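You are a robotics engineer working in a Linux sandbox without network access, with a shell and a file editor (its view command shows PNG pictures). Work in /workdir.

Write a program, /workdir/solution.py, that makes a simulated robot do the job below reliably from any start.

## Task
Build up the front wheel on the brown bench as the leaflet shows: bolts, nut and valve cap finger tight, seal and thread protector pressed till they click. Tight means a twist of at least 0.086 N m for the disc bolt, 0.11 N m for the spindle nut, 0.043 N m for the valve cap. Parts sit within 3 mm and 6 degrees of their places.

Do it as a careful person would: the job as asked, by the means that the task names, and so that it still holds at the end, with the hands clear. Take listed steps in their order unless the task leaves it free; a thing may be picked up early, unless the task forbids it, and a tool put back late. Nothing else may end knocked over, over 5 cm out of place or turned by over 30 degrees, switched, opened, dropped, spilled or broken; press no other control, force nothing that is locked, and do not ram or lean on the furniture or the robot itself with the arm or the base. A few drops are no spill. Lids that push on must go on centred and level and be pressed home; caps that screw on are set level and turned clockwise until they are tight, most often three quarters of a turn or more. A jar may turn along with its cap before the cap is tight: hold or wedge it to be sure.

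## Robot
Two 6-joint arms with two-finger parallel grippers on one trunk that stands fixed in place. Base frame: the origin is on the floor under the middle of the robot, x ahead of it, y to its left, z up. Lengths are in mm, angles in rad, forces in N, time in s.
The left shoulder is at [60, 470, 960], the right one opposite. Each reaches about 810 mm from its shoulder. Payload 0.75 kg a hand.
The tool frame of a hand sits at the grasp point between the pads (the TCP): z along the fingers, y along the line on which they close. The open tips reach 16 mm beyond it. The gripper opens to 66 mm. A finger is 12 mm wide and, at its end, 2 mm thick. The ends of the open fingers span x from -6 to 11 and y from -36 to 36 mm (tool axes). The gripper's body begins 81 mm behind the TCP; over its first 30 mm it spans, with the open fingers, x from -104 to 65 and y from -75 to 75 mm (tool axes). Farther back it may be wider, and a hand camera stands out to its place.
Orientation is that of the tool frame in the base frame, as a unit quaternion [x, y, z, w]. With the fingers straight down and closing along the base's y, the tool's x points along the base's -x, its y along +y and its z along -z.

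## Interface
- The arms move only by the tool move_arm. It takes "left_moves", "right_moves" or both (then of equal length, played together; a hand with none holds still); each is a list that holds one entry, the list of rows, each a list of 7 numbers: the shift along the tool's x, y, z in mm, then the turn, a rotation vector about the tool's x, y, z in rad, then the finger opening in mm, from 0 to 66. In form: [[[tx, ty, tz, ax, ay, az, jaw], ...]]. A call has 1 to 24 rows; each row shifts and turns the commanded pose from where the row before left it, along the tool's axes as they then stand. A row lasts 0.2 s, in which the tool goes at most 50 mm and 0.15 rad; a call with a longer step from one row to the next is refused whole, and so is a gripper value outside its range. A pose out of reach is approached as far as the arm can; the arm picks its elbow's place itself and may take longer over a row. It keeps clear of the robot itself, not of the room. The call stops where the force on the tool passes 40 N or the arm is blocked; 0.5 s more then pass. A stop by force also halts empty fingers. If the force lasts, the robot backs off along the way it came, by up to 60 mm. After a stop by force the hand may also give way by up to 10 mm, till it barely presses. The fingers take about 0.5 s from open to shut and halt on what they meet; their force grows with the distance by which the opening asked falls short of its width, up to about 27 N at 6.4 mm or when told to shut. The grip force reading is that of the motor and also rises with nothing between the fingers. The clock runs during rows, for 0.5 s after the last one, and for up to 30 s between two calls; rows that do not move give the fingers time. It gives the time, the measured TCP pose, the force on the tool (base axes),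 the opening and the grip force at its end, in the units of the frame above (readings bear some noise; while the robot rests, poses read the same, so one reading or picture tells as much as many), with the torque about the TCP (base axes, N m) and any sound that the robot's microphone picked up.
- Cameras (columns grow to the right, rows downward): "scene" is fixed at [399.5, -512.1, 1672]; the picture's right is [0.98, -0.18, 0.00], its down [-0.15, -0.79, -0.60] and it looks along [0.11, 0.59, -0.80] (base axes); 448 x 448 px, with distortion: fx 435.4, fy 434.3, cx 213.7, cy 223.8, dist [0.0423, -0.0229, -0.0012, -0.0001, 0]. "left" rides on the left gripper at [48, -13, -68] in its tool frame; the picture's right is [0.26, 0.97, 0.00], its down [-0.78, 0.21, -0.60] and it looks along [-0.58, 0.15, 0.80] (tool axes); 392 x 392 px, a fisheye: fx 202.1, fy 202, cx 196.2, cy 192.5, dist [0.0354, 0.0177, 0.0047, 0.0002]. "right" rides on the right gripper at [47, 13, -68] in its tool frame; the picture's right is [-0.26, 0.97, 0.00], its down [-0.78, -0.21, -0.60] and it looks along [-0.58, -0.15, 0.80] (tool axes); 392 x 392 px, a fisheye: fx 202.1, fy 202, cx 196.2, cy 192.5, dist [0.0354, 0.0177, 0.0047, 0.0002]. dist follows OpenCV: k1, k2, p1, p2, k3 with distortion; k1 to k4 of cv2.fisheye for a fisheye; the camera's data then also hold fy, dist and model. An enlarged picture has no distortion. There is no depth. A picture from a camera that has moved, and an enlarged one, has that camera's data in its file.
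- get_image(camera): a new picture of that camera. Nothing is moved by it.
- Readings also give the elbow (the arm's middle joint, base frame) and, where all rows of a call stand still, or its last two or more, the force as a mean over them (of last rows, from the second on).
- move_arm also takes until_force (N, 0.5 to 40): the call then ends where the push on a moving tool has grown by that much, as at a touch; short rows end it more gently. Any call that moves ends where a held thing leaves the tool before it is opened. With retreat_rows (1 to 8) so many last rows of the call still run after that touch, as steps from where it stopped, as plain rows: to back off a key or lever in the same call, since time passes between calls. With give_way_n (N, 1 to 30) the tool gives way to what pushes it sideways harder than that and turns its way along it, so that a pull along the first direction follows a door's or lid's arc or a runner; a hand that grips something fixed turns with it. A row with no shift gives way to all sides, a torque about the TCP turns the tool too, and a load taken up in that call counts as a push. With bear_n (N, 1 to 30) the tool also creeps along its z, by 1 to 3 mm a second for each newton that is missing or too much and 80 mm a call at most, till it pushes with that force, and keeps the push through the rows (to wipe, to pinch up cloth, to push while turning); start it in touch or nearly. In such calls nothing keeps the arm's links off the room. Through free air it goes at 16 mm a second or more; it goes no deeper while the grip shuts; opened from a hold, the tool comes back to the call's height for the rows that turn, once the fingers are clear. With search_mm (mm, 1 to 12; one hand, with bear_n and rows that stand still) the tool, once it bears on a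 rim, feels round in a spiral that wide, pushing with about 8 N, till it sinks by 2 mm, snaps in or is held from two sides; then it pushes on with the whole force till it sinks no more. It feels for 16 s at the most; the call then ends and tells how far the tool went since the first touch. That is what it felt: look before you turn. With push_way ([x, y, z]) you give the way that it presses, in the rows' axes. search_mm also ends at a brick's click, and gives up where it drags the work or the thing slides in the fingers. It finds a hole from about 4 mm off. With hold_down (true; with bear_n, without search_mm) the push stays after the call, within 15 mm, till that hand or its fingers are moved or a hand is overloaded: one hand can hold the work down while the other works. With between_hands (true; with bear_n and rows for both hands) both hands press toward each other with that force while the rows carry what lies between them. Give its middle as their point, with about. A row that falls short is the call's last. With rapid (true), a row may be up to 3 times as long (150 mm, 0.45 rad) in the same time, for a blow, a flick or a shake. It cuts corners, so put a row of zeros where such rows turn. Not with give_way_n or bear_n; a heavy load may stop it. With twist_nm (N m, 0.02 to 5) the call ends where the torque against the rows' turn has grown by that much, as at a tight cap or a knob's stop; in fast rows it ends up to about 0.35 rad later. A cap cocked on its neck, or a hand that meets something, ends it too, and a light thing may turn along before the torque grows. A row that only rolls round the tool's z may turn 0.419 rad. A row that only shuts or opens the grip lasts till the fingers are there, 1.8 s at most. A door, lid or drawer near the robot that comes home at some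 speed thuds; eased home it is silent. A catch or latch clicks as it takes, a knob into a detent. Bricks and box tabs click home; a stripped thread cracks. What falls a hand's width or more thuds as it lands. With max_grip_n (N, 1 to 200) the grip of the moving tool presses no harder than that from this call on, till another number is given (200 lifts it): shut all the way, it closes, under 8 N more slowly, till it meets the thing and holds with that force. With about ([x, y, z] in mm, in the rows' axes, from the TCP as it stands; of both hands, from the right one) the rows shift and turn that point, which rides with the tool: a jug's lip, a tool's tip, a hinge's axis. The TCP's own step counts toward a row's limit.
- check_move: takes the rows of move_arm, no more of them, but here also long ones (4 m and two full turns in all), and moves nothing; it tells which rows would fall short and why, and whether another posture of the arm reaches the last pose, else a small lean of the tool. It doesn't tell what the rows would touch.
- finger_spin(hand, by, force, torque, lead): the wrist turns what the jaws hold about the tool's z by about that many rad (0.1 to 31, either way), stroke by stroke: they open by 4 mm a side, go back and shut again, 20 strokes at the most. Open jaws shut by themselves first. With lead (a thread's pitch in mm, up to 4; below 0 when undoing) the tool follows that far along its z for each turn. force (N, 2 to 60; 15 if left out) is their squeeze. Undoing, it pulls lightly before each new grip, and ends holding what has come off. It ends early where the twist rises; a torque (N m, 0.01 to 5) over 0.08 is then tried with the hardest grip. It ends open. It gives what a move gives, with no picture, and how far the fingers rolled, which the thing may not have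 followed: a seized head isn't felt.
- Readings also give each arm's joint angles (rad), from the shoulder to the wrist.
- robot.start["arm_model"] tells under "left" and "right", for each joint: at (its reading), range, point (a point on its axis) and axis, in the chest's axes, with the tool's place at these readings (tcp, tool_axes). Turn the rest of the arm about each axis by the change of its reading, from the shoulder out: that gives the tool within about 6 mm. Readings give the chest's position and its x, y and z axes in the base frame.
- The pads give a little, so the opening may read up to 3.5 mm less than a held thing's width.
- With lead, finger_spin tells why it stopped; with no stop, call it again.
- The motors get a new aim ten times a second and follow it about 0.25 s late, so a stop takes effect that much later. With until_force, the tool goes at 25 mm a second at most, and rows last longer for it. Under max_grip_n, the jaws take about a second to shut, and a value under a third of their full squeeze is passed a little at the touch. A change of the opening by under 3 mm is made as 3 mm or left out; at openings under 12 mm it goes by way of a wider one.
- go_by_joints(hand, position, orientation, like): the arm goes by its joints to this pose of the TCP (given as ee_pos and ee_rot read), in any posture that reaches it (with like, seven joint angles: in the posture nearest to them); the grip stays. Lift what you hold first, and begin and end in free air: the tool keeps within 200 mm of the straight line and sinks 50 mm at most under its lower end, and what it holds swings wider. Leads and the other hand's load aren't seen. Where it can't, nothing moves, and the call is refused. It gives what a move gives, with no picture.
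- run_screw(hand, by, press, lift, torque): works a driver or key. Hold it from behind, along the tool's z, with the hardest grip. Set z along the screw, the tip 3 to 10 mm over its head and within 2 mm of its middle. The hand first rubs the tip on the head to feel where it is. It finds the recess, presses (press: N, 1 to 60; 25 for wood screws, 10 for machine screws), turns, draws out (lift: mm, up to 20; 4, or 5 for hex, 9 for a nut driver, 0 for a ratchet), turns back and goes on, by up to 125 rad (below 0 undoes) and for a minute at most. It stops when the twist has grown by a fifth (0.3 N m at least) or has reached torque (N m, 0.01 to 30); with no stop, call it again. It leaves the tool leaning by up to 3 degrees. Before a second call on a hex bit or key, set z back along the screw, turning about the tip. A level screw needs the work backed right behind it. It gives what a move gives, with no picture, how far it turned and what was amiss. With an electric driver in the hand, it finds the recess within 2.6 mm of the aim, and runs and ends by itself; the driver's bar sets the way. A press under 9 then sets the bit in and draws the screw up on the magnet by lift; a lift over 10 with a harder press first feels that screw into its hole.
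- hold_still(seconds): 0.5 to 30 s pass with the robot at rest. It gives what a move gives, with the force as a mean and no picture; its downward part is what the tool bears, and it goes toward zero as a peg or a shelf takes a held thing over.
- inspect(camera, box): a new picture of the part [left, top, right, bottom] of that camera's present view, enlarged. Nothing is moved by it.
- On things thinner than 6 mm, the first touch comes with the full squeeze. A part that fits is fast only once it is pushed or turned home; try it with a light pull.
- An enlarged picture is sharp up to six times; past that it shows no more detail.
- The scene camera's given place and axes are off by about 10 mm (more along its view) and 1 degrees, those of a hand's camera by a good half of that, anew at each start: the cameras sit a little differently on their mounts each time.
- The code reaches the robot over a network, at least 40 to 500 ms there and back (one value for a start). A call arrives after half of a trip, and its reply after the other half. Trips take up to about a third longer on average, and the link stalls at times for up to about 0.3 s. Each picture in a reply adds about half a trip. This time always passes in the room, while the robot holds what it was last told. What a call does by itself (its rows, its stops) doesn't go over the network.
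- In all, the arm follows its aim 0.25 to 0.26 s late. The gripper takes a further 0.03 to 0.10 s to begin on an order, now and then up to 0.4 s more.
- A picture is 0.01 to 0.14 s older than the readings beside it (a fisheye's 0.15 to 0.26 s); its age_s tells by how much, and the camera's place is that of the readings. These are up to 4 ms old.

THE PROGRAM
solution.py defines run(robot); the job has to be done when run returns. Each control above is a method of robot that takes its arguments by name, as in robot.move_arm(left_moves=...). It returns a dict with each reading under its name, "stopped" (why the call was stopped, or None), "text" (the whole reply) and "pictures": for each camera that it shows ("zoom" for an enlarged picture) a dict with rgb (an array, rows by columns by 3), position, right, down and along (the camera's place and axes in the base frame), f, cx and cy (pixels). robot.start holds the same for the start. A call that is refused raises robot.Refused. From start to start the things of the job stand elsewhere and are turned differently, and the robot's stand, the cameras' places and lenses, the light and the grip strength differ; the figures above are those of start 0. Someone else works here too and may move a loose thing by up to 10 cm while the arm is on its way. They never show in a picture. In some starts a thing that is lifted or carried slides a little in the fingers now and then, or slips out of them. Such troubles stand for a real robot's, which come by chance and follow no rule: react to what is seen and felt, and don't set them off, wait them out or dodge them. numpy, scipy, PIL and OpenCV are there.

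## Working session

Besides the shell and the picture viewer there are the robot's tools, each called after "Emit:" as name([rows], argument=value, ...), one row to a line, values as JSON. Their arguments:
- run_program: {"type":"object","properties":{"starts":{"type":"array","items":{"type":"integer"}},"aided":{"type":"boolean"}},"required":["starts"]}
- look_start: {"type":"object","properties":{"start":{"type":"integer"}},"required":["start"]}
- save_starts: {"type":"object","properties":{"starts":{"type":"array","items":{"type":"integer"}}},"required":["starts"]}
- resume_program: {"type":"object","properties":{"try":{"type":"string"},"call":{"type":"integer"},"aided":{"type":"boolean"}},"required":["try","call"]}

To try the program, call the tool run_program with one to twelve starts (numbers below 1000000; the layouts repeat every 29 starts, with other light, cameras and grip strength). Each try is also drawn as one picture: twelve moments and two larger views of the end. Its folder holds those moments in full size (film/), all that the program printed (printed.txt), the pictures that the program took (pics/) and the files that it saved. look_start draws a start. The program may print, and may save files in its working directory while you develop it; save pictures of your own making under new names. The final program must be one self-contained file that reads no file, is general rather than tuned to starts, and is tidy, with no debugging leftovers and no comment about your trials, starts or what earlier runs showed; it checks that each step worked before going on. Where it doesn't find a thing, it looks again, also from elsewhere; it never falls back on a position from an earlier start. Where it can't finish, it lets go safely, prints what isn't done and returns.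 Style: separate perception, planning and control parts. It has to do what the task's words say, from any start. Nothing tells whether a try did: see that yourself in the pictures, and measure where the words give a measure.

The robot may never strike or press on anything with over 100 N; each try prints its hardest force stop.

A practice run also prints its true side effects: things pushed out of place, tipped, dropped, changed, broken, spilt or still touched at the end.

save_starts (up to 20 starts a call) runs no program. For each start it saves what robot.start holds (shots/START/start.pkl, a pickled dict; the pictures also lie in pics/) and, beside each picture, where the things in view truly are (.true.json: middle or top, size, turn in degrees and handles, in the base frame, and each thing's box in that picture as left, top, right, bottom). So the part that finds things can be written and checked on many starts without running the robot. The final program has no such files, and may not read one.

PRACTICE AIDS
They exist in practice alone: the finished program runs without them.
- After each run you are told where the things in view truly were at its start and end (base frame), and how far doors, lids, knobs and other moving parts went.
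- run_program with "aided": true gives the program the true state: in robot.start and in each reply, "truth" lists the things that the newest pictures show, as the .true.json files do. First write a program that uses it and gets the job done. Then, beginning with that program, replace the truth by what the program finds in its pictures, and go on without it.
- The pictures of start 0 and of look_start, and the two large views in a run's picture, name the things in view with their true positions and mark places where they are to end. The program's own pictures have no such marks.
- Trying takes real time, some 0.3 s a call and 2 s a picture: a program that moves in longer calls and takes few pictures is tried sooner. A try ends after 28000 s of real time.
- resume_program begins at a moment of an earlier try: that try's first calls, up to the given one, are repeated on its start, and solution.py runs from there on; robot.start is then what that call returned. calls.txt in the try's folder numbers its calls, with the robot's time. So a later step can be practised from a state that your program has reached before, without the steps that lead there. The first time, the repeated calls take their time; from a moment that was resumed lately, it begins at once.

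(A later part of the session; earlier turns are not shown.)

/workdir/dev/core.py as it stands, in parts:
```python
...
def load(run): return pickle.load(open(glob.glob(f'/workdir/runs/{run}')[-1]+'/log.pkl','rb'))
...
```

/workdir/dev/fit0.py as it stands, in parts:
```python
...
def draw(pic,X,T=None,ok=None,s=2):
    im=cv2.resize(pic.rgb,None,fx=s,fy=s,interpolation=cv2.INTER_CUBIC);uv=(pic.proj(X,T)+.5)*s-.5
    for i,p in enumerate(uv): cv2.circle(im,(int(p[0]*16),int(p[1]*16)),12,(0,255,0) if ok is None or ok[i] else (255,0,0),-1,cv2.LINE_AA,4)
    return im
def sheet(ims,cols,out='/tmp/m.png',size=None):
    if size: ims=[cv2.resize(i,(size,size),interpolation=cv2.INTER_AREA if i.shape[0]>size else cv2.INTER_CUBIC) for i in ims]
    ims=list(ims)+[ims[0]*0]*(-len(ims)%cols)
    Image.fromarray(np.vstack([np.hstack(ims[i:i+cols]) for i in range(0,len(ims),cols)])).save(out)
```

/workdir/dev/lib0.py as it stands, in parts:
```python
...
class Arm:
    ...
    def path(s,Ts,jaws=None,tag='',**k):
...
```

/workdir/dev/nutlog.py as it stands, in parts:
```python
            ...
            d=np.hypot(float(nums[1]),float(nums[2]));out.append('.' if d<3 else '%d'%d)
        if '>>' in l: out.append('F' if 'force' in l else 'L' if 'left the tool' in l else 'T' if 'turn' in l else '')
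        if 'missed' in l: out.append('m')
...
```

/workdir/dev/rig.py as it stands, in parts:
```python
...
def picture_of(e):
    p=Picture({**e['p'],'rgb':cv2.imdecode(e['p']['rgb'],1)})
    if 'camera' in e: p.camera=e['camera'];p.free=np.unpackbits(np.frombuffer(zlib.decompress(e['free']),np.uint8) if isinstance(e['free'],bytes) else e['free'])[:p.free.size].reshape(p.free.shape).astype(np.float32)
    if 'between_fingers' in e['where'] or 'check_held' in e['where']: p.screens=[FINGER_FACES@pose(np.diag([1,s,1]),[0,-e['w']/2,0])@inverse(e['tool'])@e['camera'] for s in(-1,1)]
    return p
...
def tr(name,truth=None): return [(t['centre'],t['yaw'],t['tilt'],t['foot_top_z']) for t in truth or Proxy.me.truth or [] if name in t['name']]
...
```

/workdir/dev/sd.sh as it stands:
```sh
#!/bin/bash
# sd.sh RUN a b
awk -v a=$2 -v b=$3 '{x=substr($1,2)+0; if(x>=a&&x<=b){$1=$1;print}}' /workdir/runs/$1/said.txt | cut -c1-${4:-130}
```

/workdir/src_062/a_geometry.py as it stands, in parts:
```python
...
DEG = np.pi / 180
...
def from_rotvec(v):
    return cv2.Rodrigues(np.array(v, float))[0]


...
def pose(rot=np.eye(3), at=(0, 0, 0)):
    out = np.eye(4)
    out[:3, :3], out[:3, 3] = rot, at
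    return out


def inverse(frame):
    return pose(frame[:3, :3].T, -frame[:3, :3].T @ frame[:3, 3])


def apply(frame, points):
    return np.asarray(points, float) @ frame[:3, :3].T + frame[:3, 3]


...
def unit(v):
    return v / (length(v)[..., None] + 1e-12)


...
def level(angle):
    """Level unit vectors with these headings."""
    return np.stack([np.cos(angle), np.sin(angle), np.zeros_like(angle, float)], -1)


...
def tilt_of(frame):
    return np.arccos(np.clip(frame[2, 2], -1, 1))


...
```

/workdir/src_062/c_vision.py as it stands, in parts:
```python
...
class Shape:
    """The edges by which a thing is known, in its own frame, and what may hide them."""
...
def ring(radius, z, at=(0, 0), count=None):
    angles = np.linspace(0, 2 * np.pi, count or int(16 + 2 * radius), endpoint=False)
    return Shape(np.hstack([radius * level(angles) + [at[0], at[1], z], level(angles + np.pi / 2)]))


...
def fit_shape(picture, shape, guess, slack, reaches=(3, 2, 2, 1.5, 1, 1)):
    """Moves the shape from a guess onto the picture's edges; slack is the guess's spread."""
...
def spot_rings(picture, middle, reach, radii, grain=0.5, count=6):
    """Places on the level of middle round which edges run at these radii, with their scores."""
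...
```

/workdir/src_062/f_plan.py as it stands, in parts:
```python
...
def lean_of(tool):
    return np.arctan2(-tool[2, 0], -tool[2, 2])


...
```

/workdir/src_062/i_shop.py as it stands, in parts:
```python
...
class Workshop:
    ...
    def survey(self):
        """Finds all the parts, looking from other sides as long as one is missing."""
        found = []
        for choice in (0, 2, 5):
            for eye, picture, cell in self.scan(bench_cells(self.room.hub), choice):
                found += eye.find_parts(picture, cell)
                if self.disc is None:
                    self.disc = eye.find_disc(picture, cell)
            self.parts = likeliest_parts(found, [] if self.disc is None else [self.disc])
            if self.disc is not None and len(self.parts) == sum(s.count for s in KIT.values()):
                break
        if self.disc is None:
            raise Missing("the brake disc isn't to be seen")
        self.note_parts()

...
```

```bash
cd /workdir/dev; cat mv.py; python3 mv.py 062_start31 505 530 disc | cut -c1-170 | tail -22;  python3 mv.py 062_start46 672 680 disc | cut -c1-170; python3 mv.py 062_start39 586 600 disc | cut -c1-170
```

```text
# mv.py RUN a b [thing]: the moves between two calls, toe from the hub
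from rig import *
run=sys.argv[1] if sys.argv[1]!='last' else os.path.basename(sorted(glob.glob('/workdir/runs/*'))[-1]);a,b=map(int,sys.argv[2:4])
hub=state('*_start'+run.split('start')[1]).room.hub*[1,1,0];np.set_printoptions(precision=1);last=None
for e in load(run):
    if a<=e['n']<=b and e['kind']=='move' and 'tool' in e and e['name']!='hold_still' and not('approach' in e['where'] or 'settle' in e['where'] and e['name']=='move_arm' and not os.environ.get('ALL')):
        h=e['h'];print(e['n'],e['where'][-16:],apply(e['tool'],TOE)-hub,'g',apply(e['goal'],TOE)-hub,'y%d l%d'%(yaw_of(e['tool'])/DEG,lean_of(e['tool'])/DEG),e['r'][h+'_gripper_width'],np.round(e['r'][h+'_wrist_force']),(e['r']['stopped'] or '')[:50],e['r'].get('heard') or '')
    elif a<=e['n']<=b and e['kind']=='pic' and sys.argv[4:] and e.get('truth'):
        t=[(list(np.round(np.array(t[0])-hub)),t[1],t[2]) for t in tr(sys.argv[4],e['truth']) if t[0][2]>780 or sys.argv[5:]]
        if t!=last: print(e['n'],str(t).replace('np.float64',''))
        last=t
509 /set_down/travel [ -71.9  370.7 1021.6] g [ 13.5  53.3 929.1] y61 l12 24.0 [-20.  -2. -12.]  
510 /set_down/travel [   3.8   99.6 1009.8] g [ 13.5  53.3 929.1] y-13 l11 24.0 [-26.  12. -16.] stopped in row 18 (left hand): the force on the to 
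511 down/travel/rest [   3.7  101.8 1009.6] g [   3.8   99.6 1009.8] y-13 l10 24.0 [ -7.   3. -13.]  
512 /set_down/travel [  6.8  92.4 977.9] g [ 13.5  53.3 929.1] y-16 l10 24.0 [-12.   5.  -9.] stopped in row 3 (left hand): the force on the too 
513 down/travel/rest [  5.6  92.8 973.6] g [  6.8  92.4 977.9] y-16 l9 24.0 [ -1.  -0. -11.]  
514 /set_down/travel [  9.2  81.3 944.9] g [ 13.5  53.3 929.1] y-18 l9 24.0 [-6.  3. -6.] stopped in row 3 (left hand): the force on the too 
515 down/travel/rest [  9.3  81.2 946.5] g [  9.2  81.3 944.9] y-18 l9 24.0 [14. -7. -2.]  
516 /set_down/travel [  7.5  72.1 919.6] g [ 13.5  53.3 929.1] y-21 l9 24.0 [-21.  10. -10.] stopped in row 2 (left hand): the force on the too 
517 down/travel/rest [  6.9  74.  921.2] g [  7.5  72.1 919.6] y-21 l9 24.0 [-13.   6. -12.]  
518 /bring/rise/move [  7.8  73.6 935. ] g [  7.5  72.1 932.4] y-21 l9 24.0 [ -7.   4. -12.]  
519 /set_down/travel [  1.8  76.2 926.1] g [-102.   455.   802.1] y-22 l7 24.0 [-21.  10.  -9.] stopped in row 3 (left hand): the force on the too 
520 down/travel/rest [  1.8  76.  926.9] g [  1.8  76.2 926.1] y-22 l7 24.0 [-1. -0. -8.]  
521 /set_down/travel [ -4.5  78.9 923.2] g [-102.   455.   802.1] y-23 l5 24.0 [ 7. -3. -1.] stopped in row 3 (left hand): the force on the too 
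522 down/travel/rest [ -4.3  79.6 923.6] g [ -4.5  78.9 923.2] y-23 l5 24.0 [-1.  0. -9.]  
523 /set_down/travel [ -9.8  81.9 922.1] g [-102.   455.   802.1] y-23 l3 24.0 [ 4. -3. -1.] stopped in row 3 (left hand): the force on the too 
524 down/travel/rest [-10.8  82.1 920.2] g [ -9.8  81.9 922.1] y-23 l3 24.0 [ 9. -6. -7.]  
525 /set_down/travel [-14.9  84.  918.8] g [-102.   455.   802.1] y-24 l1 24.0 [ 5. -1. -1.] stopped in row 3 (left hand): the force on the too 
526 down/travel/rest [-15.4  85.3 918.8] g [-14.9  84.  918.8] y-24 l1 24.0 [ 5. -3. -6.]  
527 hdraw/relax/move [-17.1  86.  915. ] g [-15.4  85.3 918.8] y-24 l0 24.0 [13. -6. -3.]  
528 ds/withdraw/grip [-17.6  85.  914.9] g [-15.4  85.3 918.8] y-24 l0 33.0 [11. -5. -1.]  
529 thdraw/rise/move [-15.4  84.4 935.7] g [-15.4  85.3 937.9] y-24 l1 33.0 [ 2. -0. -7.]  
530 ds/withdraw/grip [-15.3  84.3 936.8] g [-15.4  85.3 937.9] y-24 l1 66.0 [-0.  0. -7.]  
672 ring/take/settle [-219.5  475.7  751.1] g [-219.7  474.5  747.5] y62 l45 29.9 [-18.   0.  30.]  
673 /bring/take/grip [-219.9  476.2  750.6] g [-219.7  474.5  747.5] y62 l45 26.3 [-16.   1.  28.]  
674 bring/shift/move [-221.4  450.7  786.2] g [-219.7  449.5  787.5] y62 l45 24.8 [ 13.   3. -18.]  
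675 /set_down/travel [-99.7 330.5 948.7] g [ 18.7  45.2 930.5] y29 l36 24.8 [-16.   1.  -7.]  
676 /set_down/travel [ 16.2  76.7 976.2] g [ 18.7  45.2 930.5] y-16 l45 0.0 [-3.  1. -1.] stopped in row 15 (left hand): the held thing left 
677 down/travel/rest [ 16.6  76.2 977.4] g [ 16.2  76.7 976.2] y-15 l45 0.0 [ 6. -2. -5.]  
678 hdraw/relax/move [ 16.9  76.  978.1] g [ 16.6  76.2 977.4] y-15 l45 0.0 [14. -5. -1.]  
679 ds/withdraw/grip [ 16.9  75.6 977. ] g [ 16.6  76.2 977.4] y-15 l46 10.1 [21. -7.  1.]  
680 ds/withdraw/grip [ 16.6  75.5 976.5] g [ 16.6  76.2 977.4] y-15 l45 65.9 [20. -7.  2.]  
588 down/let_go/move [-105.   493.1  753.4] g [-107.7  493.1  746. ] y48 l45 25.5 [-0. -1. 10.]  
589 down/let_go/move [-104.9  493.2  752.7] g [-107.7  493.1  746. ] y49 l46 25.5 [ 2. -1. 12.]  
590 down/let_go/grip [-104.3  492.5  752.9] g [-107.7  493.1  746. ] y49 l45 31.5 [ 1. -0. -0.]  
591 down/let_go/move [-115.4  475.4  760.6] g [-113.7  474.8  762. ] y50 l45 31.5 [ 13.   1. -10.]  
592 let_go/rise/move [-118.2  474.8  919. ] g [-113.7  474.8  925.4] y48 l44 31.5 [ 2. -0. -7.]  
593 let_go/rise/move [-119.   474.6  924.2] g [-113.7  474.8  930.4] y49 l44 31.5 [ 3.  0. -8.]  
594 hdraw/relax/move [-121.1  474.1  922.1] g [-119.   474.6  924.2] y49 l43 31.5 [18.  1. -4.]  
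595 ds/withdraw/grip [-121.1  474.1  922.2] g [-119.   474.6  924.2] y50 l44 40.7 [5. 1. 0.]  
596 thdraw/rise/move [-123.6  473.2  930.5] g [-119.   474.6  936. ] y48 l43 40.7 [ 2.  1. -7.]  
597 ds/withdraw/grip [-123.4  473.6  930.9] g [-119.   474.6  936. ] y49 l43 66.1 [4. 0. 2.]  
598 hdraw/relax/move [-343.9 -649.8 1002.4] g [-346.3 -649.7 1000.8] y0 l10 45.6 [-7.  1. -6.]  
599 ds/withdraw/grip [-343.5 -649.9 1002.6] g [-346.3 -649.7 1000.8] y0 l10 54.7 [-1. -0.  1.]  
600 ds/withdraw/grip [-343.6 -650.  1002.5] g [-346.3 -649.7 1000.8] y0 l10 65.7 [-8. -0. -5.]  
```

```bash
cd /workdir/dev; cat > disclog.py <<'EOF'
from rig import *
np.set_printoptions(precision=1,suppress=True)
for r in sorted(sum((glob.glob(f'/workdir/runs/{b}_*') for b in sys.argv[1].split(',')),[])):
    out=''
    for e in load(os.path.basename(r)):
        w=e['where']
        if e['kind']=='move' and 'tool' in e and 'fit/bring' in w and e['name']=='move_arm':
            W=e['r']['left_gripper_width'];st=(e['r']['stopped'] or '');st=('F' if 'force' in st else 'L' if st else '')+(st.split()[3] if 'row' in st else '')
            if w.endswith('take/grip'): out+=f"\n {r[-11:]} {e['n']} l{lean_of(e['tool'])/DEG:.0f} grip {W} miss {apply(e['tool'],DISC_PAD)-apply(e['goal'],DISC_PAD)} fz {e['r']['left_wrist_force'][2]:.0f}"
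            elif w.endswith('bring/shift/move'): out+=f" lift {W}{st}"
            elif w.endswith('set_down/travel'): out+=f" |{W} z{e['tool'][2,3]:.0f} e{e['q'][2]:.2f}{st}"
    print(out[1:330])
EOF
python3 disclog.py 060,062; sed -n 60,159p ../src/a_geometry.py; cat ../src/b_parts.py
```

```text
lift 24.2 |24.2 z917 e1.15 |24.2 z948 e0.92
lift 23.4 |22.5 z1015 e0.89 |22.5 z1062 e0.73 |22.5 z947 e0.90
lift 24.0 |23.9 z979 e0.93 |0.0 z1019 e0.78L8 lift 23.1F7 |23.2 z764 e1.38F4 |13.1 z1003 e1.06F7 |13.0 z1078 e0.67F16 |13.0 z1078 e0.70F8 |13.0 z1076 e0.69F8 lift 24.1F4 |23.6 z767 e1.05F3 |20.4 z770 e1.07F3 |12.9 z1047 e0.81 |12.7 z1066 e0.63F24 |12.7 z948 e0.95
lift 24.2 |24.2 z943 e1.13 |24.2 z948 e0.96
lift 24.8 |24.8 z906 e1.23 |24.8 z954 e0.92
lift 24.3 |24.3 z801 e1.09F3 |24.3 z801 e1.10F3 |24.3 z806 e1.11F4 |24.3 z817 e1.13F4 |24.3 z935 e1.09 |24.3 z820 e1.06 lift 24.3F6 |23.7 z767 e1.07F3 |23.4 z765 e1.09F3 |23.0 z767 e1.13F4 |23.0 z1046 e0.91 |23.0 z1114 e0.57 |23.0 z948 e0.92
lift 23.8 |23.8 z1072 e0.79 |23.8 z1079 e0.73 |23.8 z947 e1.18
lift 23.9 |23.9 z910 e1.35 |23.9 z949 e1.07


lift 23.7 |23.7 z936 e1.12 |23.7 z949 e0.91
lift 23.3 |23.3 z983 e1.11 |23.3 z948 e0.99
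 062_start30 582 l10 grip 23.9 miss [-0.8 -0.1  0.1] fz 7 lift 23.9 |23.9 z1057 e1.36 |23.9 z1026 e0.68F24 |23.9 z946 e0.91
 062_start31 507 l15 grip 24.2 miss [-0.1  0.6  0.3] fz 5 lift 24.0 |24.0 z1039 e0.62 |24.0 z1028 e0.56F18 |24.0 z996 e0.68F3 |24.0 z963 e0.77F3 |24.0 z938 e0.86F2 |24.0 z944 e0.84F3 |24.0 z940 e0.85F3 |24.0 z939 e0.85F3 |24.0 z935 e0.85F3
 062_start32 638 l45 grip 26.0 miss [1.9 2.4 2.1] fz 29 lift 25.4 |25.4 z953 e1.33 |25.4 z952 e0.99
 062_start37 740 l10 grip 24.2 miss [ 0.1  0.7 -0.1] fz 4 lift 24.2 |24.2 z916 e1.44 |24.2 z949 e1.06
 062_start39 571 l45 grip 26.6 miss [0.1 1.6 3.1] fz 2 lift 25.1 |25.1 z806 e1.46F4 |25.1 z821 e1.43
 062_start39 648 l45 grip 26.6 miss [0.4 1.9 2.3] fz 22 lift 25.1 |25.1 z957 e1.14 |25.1 z935 e0.95
 062_start40 626 l19 grip 23.6 miss [-0.1  0.8  0.7] fz 6 lift 23.4 |22.9 z1021 e0.92 |0.0 z1040 e0.81L6
 062_start40 681 l19 grip 23.0 miss [ 2.  -3.  -0.9] fz 6 lift 23.0 |23.0 z1083 e1.17 |23.0 z1047 e0.65F24 |23.0 z947 e0.87
 062_start44 613 l30 grip 24.5 miss [0.7 0.8 0.6] fz 6 lift 24.5 |24.2 z942 e1.14 |24.2 z949 e0.95
 062_start45 770 l35 grip 24.7 miss [0.5 0.2 0.5] fz 8 lift 24.7 |24.7 z925 e1.23 |24.7 z952 e0.94
 062_start46 673 l45 grip 26.3 miss [-0.1  1.7  3. ] fz 28 lift 24.8 |24.8 z967 e1.37 |0.0 z995 e0.89L15
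 062_start50 546 l10 grip 24.2 miss [ 0.4 -0.   0.8] fz 5 lift 24.2 |24.2 z1071 e0.79 |24.2 z1078 e0.74 |24.2 z947 e1.19
 062_start54 526 l10 grip 24.1 miss [-0.1  0.3  0.2] fz 7 lift 24.1 |24.1 z916 e1.39 |24.1 z948 e1.12
 062_start55 565 l10 grip 24.0 miss [-0.4 -0.2 -0.5] fz 5 lift 0.0L8
 062_start55 602 l10 grip 23.4 miss [-0.1 -0.1 -0.4] fz 5 lift 23.4 |23.4 z975 e1.40 |23.4 z969 e0.99 |23.4 z947 e1.05

def turned(frame, rot, about):
    return pose(rot @ frame[:3, :3], about + rot @ (frame[:3, 3] - about))


def nudged(frame, twist):
    """The frame after a small shift and turn along its own axes."""
    return frame @ pose(from_rotvec(twist[3:]), twist[:3])


def twist_between(a, b):
    step = inverse(a) @ b
    return np.r_[step[:3, 3], to_rotvec(step[:3, :3])]


def adjoint(frame):
    """Carries a twist from the frame's own axes into those of its parent."""
    rot, out = frame[:3, :3], np.zeros((6, 6))
    out[:3, :3] = out[3:, 3:] = rot
    out[:3, 3:] = np.cross(frame[:3, 3], rot.T).T
    return out


def length(v):
    return np.linalg.norm(v, axis=-1)


def unit(v):
    return v / (length(v)[..., None] + 1e-12)


def heading(v):
    return np.arctan2(v[1], v[0])


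def level(angle):
    """Level unit vectors with these headings."""
    return np.stack([np.cos(angle), np.sin(angle), np.zeros_like(angle, float)], -1)


def wrap(angle, period=2 * np.pi):
    return (angle + period / 2) % period - period / 2


def tilt_of(frame):
    return np.arccos(np.clip(frame[2, 2], -1, 1))


def tool_axes(yaw, lean=0.0):
    """Fingers down, closing level, their tips leaning toward the heading yaw."""
    return rot_z(yaw) @ rot_y(np.pi - lean)


class Linkage:
    """Kinematics of one arm: waist, shoulder, elbow and a ball wrist."""
    UPPER = np.array([59.55, 0.0, 300.0])
    FOREARM = 300.0
    HAND = 199.8
    CRANK = np.arctan2(UPPER[0], UPPER[2])

    def __init__(self, shoulder):
        self.shoulder = np.array(shoulder, float)

    def frames(self, q):
        """The tool's pose, and a point on each joint's axis with that axis."""
        waist = rot_z(q[0])
        upper = waist @ rot_y(q[1])
        fore = upper @ rot_y(q[2] - np.pi / 2)
        rolled = fore @ rot_x(q[3])
        bent = rolled @ rot_y(q[4])
        elbow = self.shoulder + upper @ self.UPPER
        wrist = elbow + fore[:, 0] * self.FOREARM
        tool = pose(bent @ rot_x(q[5]) @ rot_y(np.pi / 2), wrist + bent[:, 0] * self.HAND)
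        points = np.array([self.shoulder, self.shoulder, elbow, wrist, wrist, wrist])
        axes = np.array([UP, upper[:, 1], fore[:, 1], fore[:, 0], rolled[:, 1], bent[:, 0]])
        return tool, points, axes

    def tool(self, q):
        return self.frames(q)[0]

    def jacobian(self, q, at):
        _, points, axes = self.frames(q)
        return np.vstack([np.cross(axes, at - points).T, axes.T])

    def wrist(self, tool):
        """The wrist's place as seen from the shoulder."""
        return tool[:3, 3] - tool[:3, 2] * self.HAND - self.shoulder

    def joints(self, tool):
        a, b, w = length(self.UPPER), self.FOREARM, self.wrist(tool)
        bend = np.arccos(np.clip((w @ w - a * a - b * b) / (2 * a * b), -1, 1))
        waist = heading(w)
        lift = (np.arctan2(length(w[:2]), w[2]) - self.CRANK
                - np.arctan2(b * np.sin(bend), a + b * np.cos(bend)))
        fore = rot_z(waist) @ rot_y(lift + bend + self.CRANK - np.pi / 2)
        m = fore.T @ tool[:3, :3] @ rot_y(-np.pi / 2)
        return np.array([waist, lift, bend + self.CRANK, np.arctan2(m[1, 0], -m[2, 0]),
                         np.arccos(np.clip(m[0, 0], -1, 1)), np.arctan2(m[0, 1], m[0, 2])])


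# =====================================================================================
# The workplace and the kit (heights over the floor; all else is measured from the spindle)
# =====================================================================================

BENCH, BEARING_TOP, FLANGE, SPIGOT, SPINDLE_TOP = 740.0, 862.0, 865.0, 869.0, 910.0
BOLT_HOLES = np.array([(28, -28, 0), (28, 28, 0), (-28, -28, 0), (-28, 28, 0)], float)
VALVE = np.array([-171.4, -15.0, 877.2 - FLANGE])
DISC_THICKNESS = 3.5
DISC_TOP = FLANGE + DISC_THICKNESS

# Points of the hand, in the tool's frame.
TIP = np.array([3.0, 0.0, 16.2])      # between the middles of the fingertips
TOE = np.array([10.7, 0.0, 17.3])     # between those of their corners that a lean brings lowest
HEEL = np.array([-4.0, 0.0, 17.3])    # the same for a backward lean
PAD = np.array([4.4, 0.0, 11.0])      # where the axis of a held part passes
LENS = np.array([48.0, 0.0, -70.0])   # about where the camera is
SHOULDERS = {"left": (60, 470, 960), "right": (60, -470, 960)}
CAMERA_MOUNTS = {"left": pose(from_rotvec([-0.5434, -0.4183, 1.2642]), [48.3, -12.4, -70.2]),
                 "right": pose(from_rotvec([-0.4478, -0.5824, 1.7592]), [48.0, 12.6, -67.5])}
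```

```bash
cd /workdir/dev; python3 - <<'EOF'
from rig import *
ims=[]
for r,a,b in(('062_start31',531,560),('062_start46',680,710),('062_start40',632,682),('060_start13',0,2000),('062_start55',568,603)):
    L=load(r)
    if a==0: a=[e['n'] for e in L if e['kind']=='move' and 'left the tool' in (e['r']['stopped'] or '') and 'fit/bring' in e['where']][0];b=a+70
    P=[e for e in L if e['kind']=='pic' and a<=e['n']<=b and tr('brake disc',e['truth'] or [{'name':''}])]
    print(r,len(P),[t for t in P[0]['truth'] if t['name'].endswith('brake disc')])
    for e in [P[i] for i in np.linspace(0,len(P)-1,4).astype(int)]:
        im=cv2.resize(picture_of(e).rgb,(240,240),interpolation=cv2.INTER_AREA);cv2.putText(im,f"{r[-2:]}:{e['n']} {e['where'].split('/')[-3]}",(2,12),0,.4,(255,255,0));ims.append(im)
sheet(ims,4)
EOF
```

```text
062_start31 8 [{'name': 'brake disc', 'centre': [571.0, 282.0, 861.0], 'size': [220.0, 220.0, 4.0], 'yaw': -175.0, 'tilt': 17, 'foot_top_z': [814.0, 908.0]}]
062_start46 8 [{'name': 'brake disc', 'centre': [715.0, 310.0, 874.0], 'size': [220.0, 220.0, 4.0], 'yaw': -175.0, 'tilt': 27, 'foot_top_z': [810.0, 938.0]}]
062_start40 9 [{'name': 'brake disc', 'centre': [559.0, 600.0, 755.0], 'size': [220.0, 220.0, 4.0], 'yaw': -53.0, 'tilt': 7, 'foot_top_z': [737.0, 772.0]}]
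060_start13 21 [{'name': 'brake disc', 'centre': [627.0, 578.0, 754.0], 'size': [220.0, 220.0, 4.0], 'yaw': 45.0, 'tilt': 174, 'foot_top_z': [735.0, 772.0]}]
062_start55 8 [{'name': 'brake disc', 'centre': [361.0, 670.0, 758.0], 'size': [220.0, 220.0, 4.0], 'yaw': -76.0, 'tilt': 0, 'foot_top_z': [756.0, 759.0]}]
```

View /tmp/m.png

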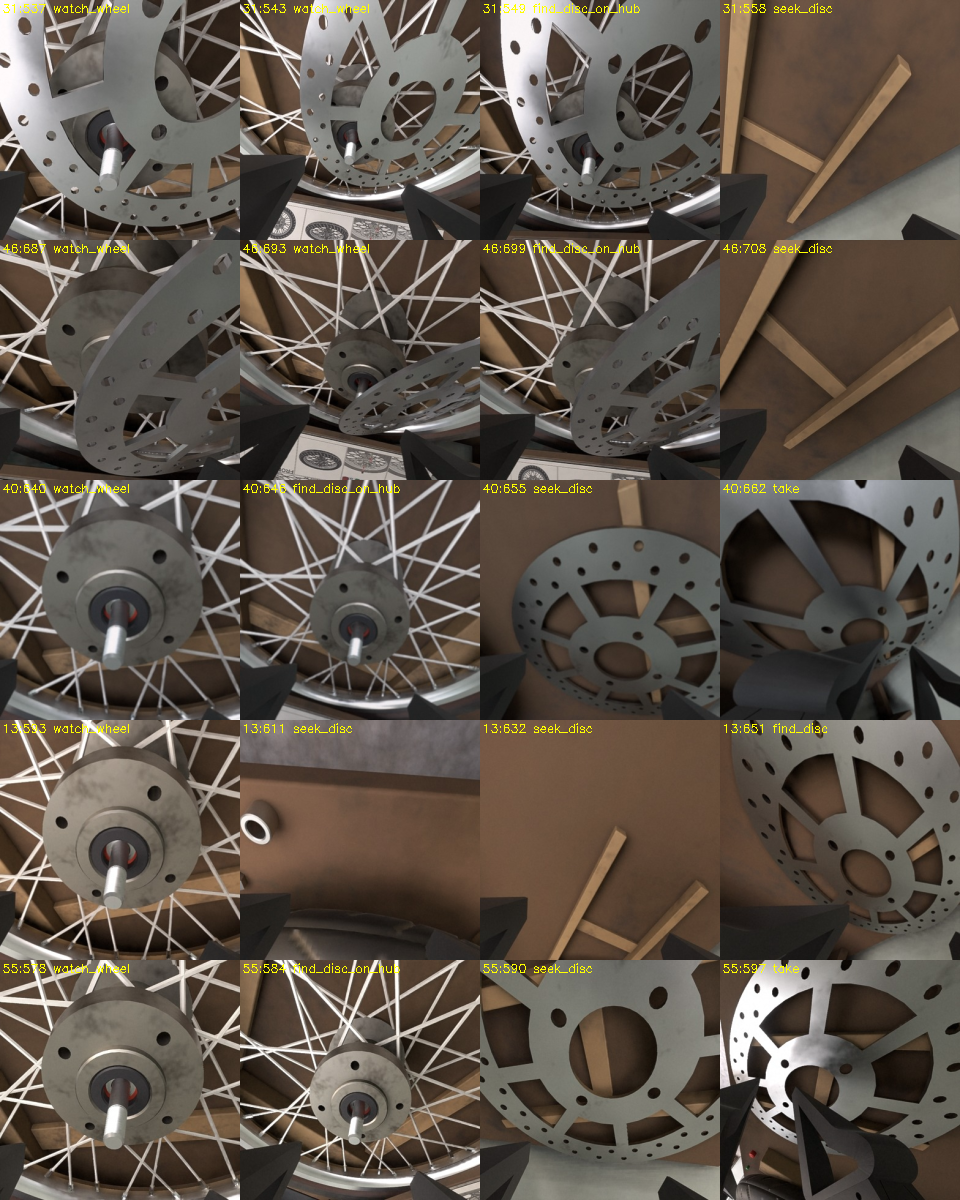

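```bash
cd /workdir/dev; sed -n 1,30p ../src/a_geometry.py; ./sd.sh 062_start31 526 600 | head; ./sd.sh 062_start46 677 720 | head -5; cat > fall1.py <<'EOF'
from rig import *
from copy import copy
RINGS=sum((ring(r,0,count=48) for r in (28.65,54.9,82.5,109.85)),Shape())
def guess_fallen(picture,middle):
    view,spots,sight=copy(picture),[],unit(middle-picture.camera[:3,3])
    tilts=[n*15*DEG*level(a) for n in range(4) for a in np.linspace(0,2*np.pi,max(1,6*n),endpoint=False)]
    for tilt,depth in product(tilts,range(-75,76,15)):
        frame=pose(from_rotvec(tilt),middle+depth*sight)
        if frame[:3,2]@sight<-.4:
            view.camera=inverse(frame)@picture.camera
            spots+=[(score,frame@pose(at=place)) for place,score in spot_rings(view,np.zeros(3),120,(28.65,54.9,82.5),2.5,1)]
    spots.sort(key=lambda s:-s[0])
    fits=[fit_shape(picture,RINGS,g,[10,10,10,.2,.2,.01],(6,5,4,3,2,2,1.5,1)) for _,g in spots[:8]]
    return spots[0][0],max(fits,key=lambda f:f.support)
if __name__=='__main__':
  ims=[]
  for r,ns in(('062_start31',[537,540,543,549,555]),('062_start46',[690,693,705]),('062_start40',[655,646]),('062_start55',[590,584]),('062_start39',[27,30,33])):
    L=load(r)
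    for e in L:
        if e['kind']=='pic' and e['n'] in ns:
            p=picture_of(e);t0=time.time();s,f=guess_fallen(p,e['at'])
            print(r[-2:],e['n'],round(s,2),round(f.support,2),round(f.in_view,2),f.pose[:3,3].round(),round(tilt_of(f.pose)/DEG),[t[::2] for t in tr('brake disc',e['truth'] or [{'name':''}])],round(time.time()-t0,1))
            ims.append(cv2.resize(draw(p,[(RINGS,f.pose)],1),(240,240),interpolation=cv2.INTER_AREA))
  sheet(ims,5)
EOF
python3 fall1.py
```

```text
"""Builds up the front wheel on the bench as its leaflet shows."""
from contextlib import suppress
from dataclasses import dataclass, field, replace
from functools import lru_cache, partial
from itertools import product, takewhile

import cv2
import numpy as np
from scipy.spatial.transform import Rotation

# =====================================================================================
# Geometry (mm, rad; poses are 4 x 4 matrices)
# =====================================================================================

DEG = np.pi / 180
SIXTHS = np.arange(6) * 60 * DEG
UP = np.array([0.0, 0.0, 1.0])


def rot_x(a):
    c, s = np.cos(a), np.sin(a)
    return np.array([[1, 0, 0], [0, c, -s], [0, s, c]])


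def rot_y(a):
    c, s = np.cos(a), np.sin(a)
    return np.array([[c, 0, s], [0, 1, 0], [-s, 0, c]])


def rot_z(a):
[526 725s] TROUBLE the left arm was stopped in row 3 (left hand): the force on the tool passed its limit at 40 N (the readings are
[677 962s] TROUBLE the brake disc isn't in the fingers @check_grip<bring<fit
31 537 0.19 0.28 0.56 [614. 304. 734.] 42 [([571.0, 282.0, 861.0], 17)] 2.2
31 540 0.23 0.31 0.81 [667. 190. 888.] 14 [([571.0, 282.0, 861.0], 17)] 2.1
31 543 0.28 0.8 0.8 [568. 285. 863.] 18 [([571.0, 282.0, 861.0], 17)] 2.3
31 549 0.24 0.84 0.67 [568. 285. 864.] 17 [([571.0, 282.0, 861.0], 17)] 2.3
31 555 0.26 0.38 0.89 [647. 168. 895.] 16 [([571.0, 282.0, 861.0], 17)] 2.3
46 690 0.22 0.33 0.72 [703.  90. 814.] 12 [([715.0, 310.0, 874.0], 27)] 1.8
46 693 0.21 0.39 0.99 [841. 170. 826.] 18 [([715.0, 310.0, 874.0], 27)] 1.9
46 705 0.19 0.3 0.85 [805. 227. 837.] 14 [([715.0, 310.0, 874.0], 27)] 1.1
40 646 0.28 0.41 0.82 [664. 214. 899.] 16 [([559.0, 600.0, 755.0], 7)] 2.2
40 655 0.37 0.81 0.9 [546. 609. 758.] 7 [([559.0, 600.0, 755.0], 7)] 2.0
55 584 0.24 0.44 0.79 [621. 206. 902.] 17 [([361.0, 670.0, 758.0], 0)] 2.3
55 590 0.37 0.84 0.68 [363. 667. 760.] 0 [([361.0, 670.0, 758.0], 0)] 2.3
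```

View /tmp/m.png

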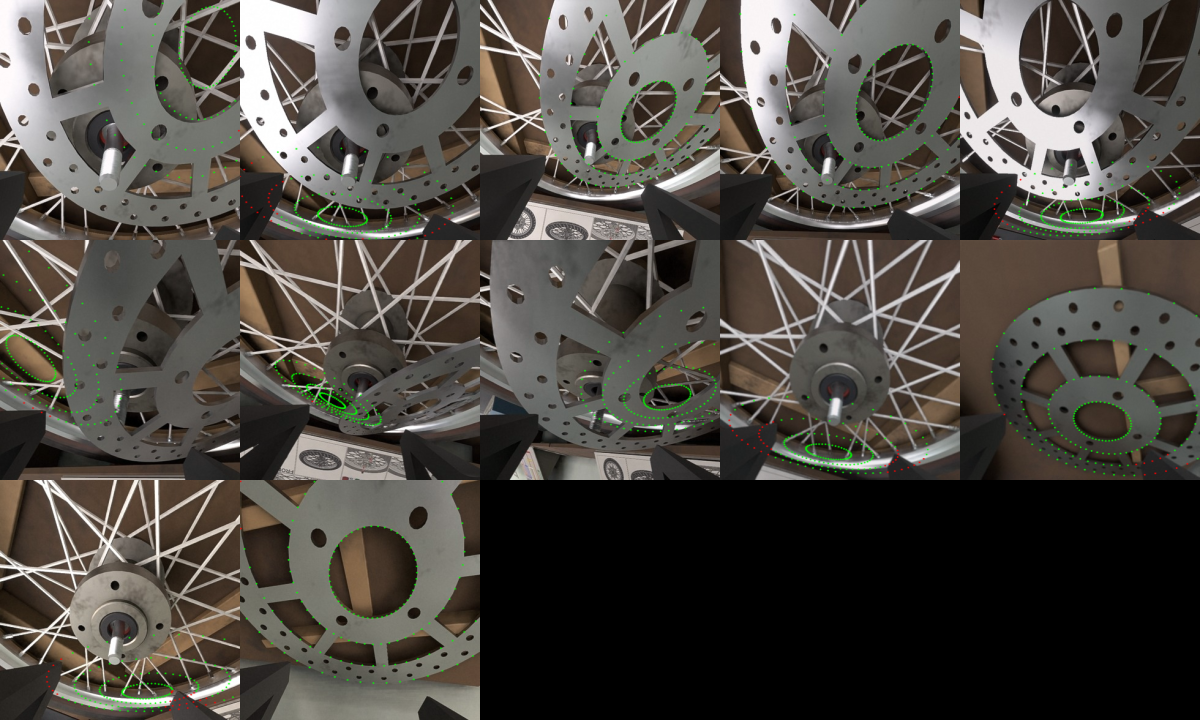

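```bash
cd /workdir/dev; grep "wheel" ../runs/062_start40/said.txt | awk '{$1=$1;print}' | awk '{printf "%s %s %s %s %s %s %s| ",$1,$4,$5,$6,$7,$8,$9}'; echo; ./sd.sh 062_start40 420 549 | grep -v glance | grep "tamp\|height\|TROU" | tail -22 | cut -c1-110; python3 mv.py 062_start40 1058 1085 | cut -c1-150; ./sd.sh 062_start32 2160 2210 | grep -v glance | cut -c1-120
```

```text
[286 [0.15 0.02 0. ] 0.15 0.89| [360 [ 0.01 -0.45 0. ] 0.10| [496 [0.34 0.1 0. ] 0.14 0.92| [526 [0.48 0.3 0. ] 0.16 0.92| [552 [ 0.31 -0.02 0. ] 0.16| [613 [0.25 0.06 0. ] 0.15 0.92| [640 [0.21 0.12 0. ] 0.11 0.92| [659 [0.01 0.27 0. ] 0.13 0.92| [788 [ 0.07 -0.16 0. ] -0.01| [1155 [10.71 16.4 0. ] -5.85 0.85| [1274 [0.27 0.23 0. ] -0.01 0.83| [1591 [0.6 0.86 0. ] 0.00 0.85| [1818 [0.42 0.03 0. ] -0.01 0.84| [2057 [0.67 0.15 0. ] -0.01 0.84| [2099 [0.48 0.05 0. ] -0.00 0.85| [2149 [0.31 0.25 0. ] 0.00 0.84| [2293 [0.15 0.16 0. ] -0.00 0.83| [2427 [0.25 0.32 0. ] -0.01 0.83| 
[442 506s] tamp 12 [ 1.14 0.01 -3.13] 875.06 [-8.4 4. 11.7]
[443 508s] tamp 12 [-1.99 1.58 -2.6 ] 875.59 [14.5 -7.4 11.1]
[449 514s] tamp 12 [ 1.76 -1.98 -0.62] 874.97 [-6.4 5.4 12.2]
[450 518s] tamp 12 [ 0.92 -0.04 -0.92] 874.67 [-2.1 1. 13. ]
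[451 520s] tamp 12 [-2.21 0.54 -0.76] 874.83 [ 6.1 -3.8 6. ]
[457 526s] tamp 15 [ 0.29 -1.07 -2.53] 872.30 [-7. 5.2 14.4]
[458 529s] tamp 15 [-1.68 2.24 -7.24] 867.59 [-11.2 5.4 14.8]
[459 532s] tamp 15 [-2.87 2.38 -8.14] 866.69 [ 6.8 -3.4 12.3]
[465 538s] tamp 15 [ 3.53 -1.64 -2.07] 864.62 [-5.1 5.6 13.1]
[471 546s] tamp 15 [ 1.92 -0.74 -1.87] 862.75 [-6.5 3.9 14.5]
[481 558s] tamp 15 [-0.31 -0.62 -0.22] 862.53 [-2.9 4.3 14.6]
[486 564s] height ball bearing 853.28 [ 1.22 -0.16 851.11] 0.01 0.81 0.88 [(850.0, 105.0)]
[486 564s] TROUBLE the ball bearing stands proud of its seat @check_seat<fit_bearing
[499 574s] height ball bearing 853.10 [ 1.37 -0.21 850.84] 0.01 0.75 1.00 [(850.0, 105.0)]
[505 582s] tamp 12 [ 1.35 0.28 -2.87] 862.23 [-5.7 3.9 12.3]
[511 590s] tamp 12 [ 1.12 -0.2 -0.13] 862.10 [-5.1 4.6 12.9]
[516 596s] height ball bearing 852.61 [ 1.23 -0.09 850.42] 0.01 0.79 0.87 [(850.0, 105.0)]
[516 596s] TROUBLE the ball bearing stands proud of its seat @check_seat<fit_bearing
[529 606s] height ball bearing 853.06 [ 1.15 -0.32 850.89] 0.01 0.78 1.00 [(850.0, 105.0)]
[537 616s] tamp 12 [ 1.17 -0.39 -3.68] 861.39 [-7. 5. 12.4]
[543 624s] tamp 12 [ 0.56 -1.14 -0.07] 861.31 [-5.8 4.5 13.4]
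[548 631s] height ball bearing 851.81 [ 0.96 -0.16 849.99] 0.01 0.90 0.85 [(850.0, 106.0)]
1058 crew/turn/settle [ 24.6 -21.4 871.5] g [ 19.6 -31.8 870.5] y2 l45 48.8 [-17.  17.   8.]  
1060 crew/turn/settle [ 25.1 -21.5 871. ] g [ 19.6 -31.8 870.5] y2 l44 48.6 [-16.  17.   7.]  
1062 crew/turn/settle [ 25.  -21.2 870.4] g [ 19.6 -31.8 870.5] y2 l45 48.6 [-16.  17.   6.]  
1064 crew/turn/settle [ 25.  -21.2 870.8] g [ 19.6 -31.8 870.5] y2 l44 48.6 [-16.  16.   7.]  
1066 crew/turn/settle [ 24.6 -21.4 870.3] g [ 19.6 -31.8 870.5] y2 l45 48.8 [-17.  18.   8.]  
1067 /screw/turn/grip [ 26.2 -17.2 869.5] g [ 19.6 -31.8 870.5] y2 l44 39.6 [-24.  24.   8.]  
1068 _bolt/screw/turn [ 20.9 -25.8 867.9] g [ 16.5 -42.8 870.5] y-46 l44 11.2 [-22.  13.   6.]  
1069 _bolt/screw/turn [ 25.5 -20.5 869.7] g [ 19.6 -31.8 870.5] y1 l44 47.3 [-10.  11.   2.]  
1071 crew/turn/settle [ 23.7 -20.4 871.2] g [ 19.6 -31.8 870.3] y2 l44 47.9 [-14.  12.   6.]  
1073 crew/turn/settle [ 23.4 -20.9 870.6] g [ 19.6 -31.8 870.3] y2 l44 48.2 [-16.  16.   5.]  
1075 crew/turn/settle [ 24.5 -21.2 870.6] g [ 19.6 -31.8 870.3] y2 l45 48.6 [-17.  19.   6.]  
1077 crew/turn/settle [ 24.2 -21.3 870.6] g [ 19.6 -31.8 870.3] y2 l44 48.6 [-18.  19.   7.]  
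1079 crew/turn/settle [ 25.6 -21.4 870.4] g [ 19.6 -31.8 870.3] y2 l45 48.8 [-15.  16.   5.]  
1081 crew/turn/settle [ 24.8 -21.3 869.7] g [ 19.6 -31.8 870.3] y2 l44 48.8 [-17.  17.   6.]  
1083 crew/turn/settle [ 24.5 -21.1 870.5] g [ 19.6 -31.8 870.3] y2 l44 48.6 [-18.  18.   7.]  
1085 crew/turn/settle [ 25.5 -21.3 871. ] g [ 19.6 -31.8 870.3] y2 l44 48.8 [-16.  15.   8.]  
[2162 3293s] took short collar 19.80
[2163 3296s] fetched short collar 32.91
[2166 3302s] hold short collar 19.80 [ 0.01 -0.28 -0.2 0.15 -0.34 0. ]
[2177 3313s] try [ 0. 0. -0.] [1.64 1.56 0.11] -0.11
[2180 3316s] try [-0.65 0.37 -0. ] [-0.46 1.69 -1.6 ] 1.60
[2183 3319s] hold short collar 19.50 [ 1.67 -0.15 1.82 0.21 -9.29 0.05]
[2183 3319s] in [ 0.32 0.48 -7.36] 7.36
[2183 3319s] TROUBLE the left arm can't take a pose that the step needs @follow<move<lower<slip_on
[2194 3332s] wheel [0.82 0.43 0. ] 0.06 0.87
[2209 3359s] height short collar 860.17 [ -0.88 0.68 861.21] -0.00 0.90 1.00 [(862.0, -103.0)]
[2210 3360s] cp 10
```

```bash
cd /workdir/dev; python3 - <<'EOF'
from rig import *
import re
D={}
for r in sorted(glob.glob('/workdir/runs/06[02]_*')):
    for l in open(r+'/said.txt'):
        if '] height' in l and not any(w in l for w in('bolt','nut','cap')):
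            k=[k for k in KINDS if k in l][0];v=[float(x) for x in re.findall(r'-?\d+\.\d*',l)]
            if len(v)>7 and abs(v[7]-SEATS[KINDS[k]])<1.1: D.setdefault(k,[]).append((v[0]-SEATS[KINDS[k]],v[3]-SEATS[KINDS[k]],v[5]))
for k,a in D.items():
    a=np.array(a);print(k,len(a),'sup',np.sort(a[:,2])[:5]);a=a[a[:,2]>.45];print('  ray',a[:,0].mean().round(1),a[:,0].std().round(1),a[:,0].max().round(1),' fit',a[:,1].mean().round(1),a[:,1].std().round(1),a[:,1].max().round(1))
EOF
./sd.sh 062_start40 1015 1056 | cut -c1-110 | tail -14; python3 mv.py 062_start40 1040 1056 | cut -c1-150;  ./sd.sh 062_start44 985 1045 | grep -v grip| cut -c1-110 | tail -16
```

```text
tube 48 sup [0. 0. 0. 0. 0.]
  ray 0.6 2.1 7.0  fit 2.3 1.1 6.0
bearing 29 sup [0.75 0.78 0.78 0.79 0.81]
  ray 0.8 1.3 3.3  fit -0.3 0.6 1.1
seal 27 sup [0.45 0.47 0.68 0.7  0.73]
  ray 0.5 1.3 4.5  fit 2.3 1.3 7.1
collar 12 sup [0.81 0.82 0.82 0.84 0.84]
  ray -1.4 0.5 -0.7  fit -0.4 0.5 0.6
washer 12 sup [0.9  0.92 0.92 0.94 0.94]
  ray -0.6 0.5 0.1  fit -0.2 0.4 0.5
protector 8 sup [0.84 0.85 0.86 0.86 0.87]
  ray 0.1 0.6 1.3  fit -0.1 0.7 1.4
[1020 1401s] unsettled [ 5.31 10.58 1.08]
[1021 1407s] grip 39.40 [ 6.76 14.61 0.14]
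[1022 1409s] end 11.20 [ 5.12 16.14 -2.06] -45.83 [-23.8 14.1 6.3]
[1043 1427s] unsettled [ 5.58 10.46 0.08]
[1044 1432s] grip 39.40 [ 7.1 14.45 -0.97]
[1045 1434s] end 11.20 [ 4.5 16.99 -2.66] -45.92 [-22.1 13. 5. ]
1041 crew/turn/settle [ 24.9 -21.4 871.8] g [ 19.6 -31.8 870.6] y2 l45 48.6 [-17.  17.   7.]  
1043 crew/turn/settle [ 25.3 -21.3 870.7] g [ 19.6 -31.8 870.6] y2 l45 48.4 [-18.  18.   7.]  
1044 /screw/turn/grip [ 26.7 -17.3 869.6] g [ 19.6 -31.8 870.6] y2 l44 39.4 [-21.  19.   9.]  
1045 _bolt/screw/turn [ 20.9 -25.7 868. ] g [ 16.5 -42.8 870.6] y-45 l44 11.2 [-22.  13.   5.]  
1046 _bolt/screw/turn [ 25.4 -20.5 870. ] g [ 19.6 -31.8 870.6] y1 l44 47.3 [-10.  10.   1.]  
1048 crew/turn/settle [ 23.4 -20.3 871.2] g [ 19.6 -31.8 870.5] y2 l44 47.9 [-15.  12.   5.]  
1050 crew/turn/settle [ 24.2 -20.8 870.7] g [ 19.6 -31.8 870.5] y2 l44 48.2 [-16.  16.   6.]  
1052 crew/turn/settle [ 24.  -21.4 870.6] g [ 19.6 -31.8 870.5] y2 l44 48.8 [-17.  18.   6.]  
1054 crew/turn/settle [ 25.4 -21.3 870.8] g [ 19.6 -31.8 870.5] y2 l44 48.8 [-18.  19.   7.]  
1056 crew/turn/settle [ 25.  -21.6 870.5] g [ 19.6 -31.8 870.5] y2 l44 48.6 [-18.  18.   7.]  
[995 1560s] end 11.50 [-0.18 1.23 -0.33] -47.89 [-19. 6.8 0. ]
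[1000 1573s] end 11.50 [-0.67 1.8 -1.54] -47.91 [-19.9 7.2 0.6]
[1003 1584s] end 11.50 [-0.59 1.71 -1.5 ] -48.04 [-20.7 6.8 1.5]
[1006 1595s] end 11.50 [-0.04 1.51 -1.02] -48.03 [-20.8 6.8 0.2]
[1009 1606s] end 11.50 [-0.68 1.89 -0.79] -47.76 [-21.8 7.8 1. ]
[1013 1612s] height disc bolt 854.33 [ 0.86 0.58 853.6 ] 5.17 0.94 1.00 [(854.0, -119.0)]
[1016 1622s] end 11.50 [-0.87 1.73 -1.81] -47.87 [-20. 5.3 -0.6]
[1019 1632s] end 11.50 [-0.34 1.57 0.14] -47.83 [-18.6 5.7 -0.7]
[1022 1643s] end 11.50 [-0.14 1.43 -0.84] -48.10 [-21.8 7.7 0.7]
[1025 1654s] end 11.50 [-0.54 1.79 -0.18] -47.89 [-19.4 6.5 1.5]
[1030 1668s] end 11.70 [-0.51 1.62 -1.78] -47.75 [-20.7 6.4 -0.2]
[1033 1678s] end 11.50 [-0.76 1.56 -1.84] -47.83 [-20.7 7.4 1. ]
[1036 1689s] end 11.50 [-0.28 1.24 -0.94] -47.84 [-20.2 8.4 1. ]
[1039 1699s] end 11.50 [-1.12 2.09 -1.26] -47.81 [-19.6 6.2 -0.4]
[1043 1705s] height disc bolt 854.44 [ 1.28 0.6 853.45] -2.52 0.94 1.00 [(854.0, -120.0)]
[1045 1708s] cp 6
```

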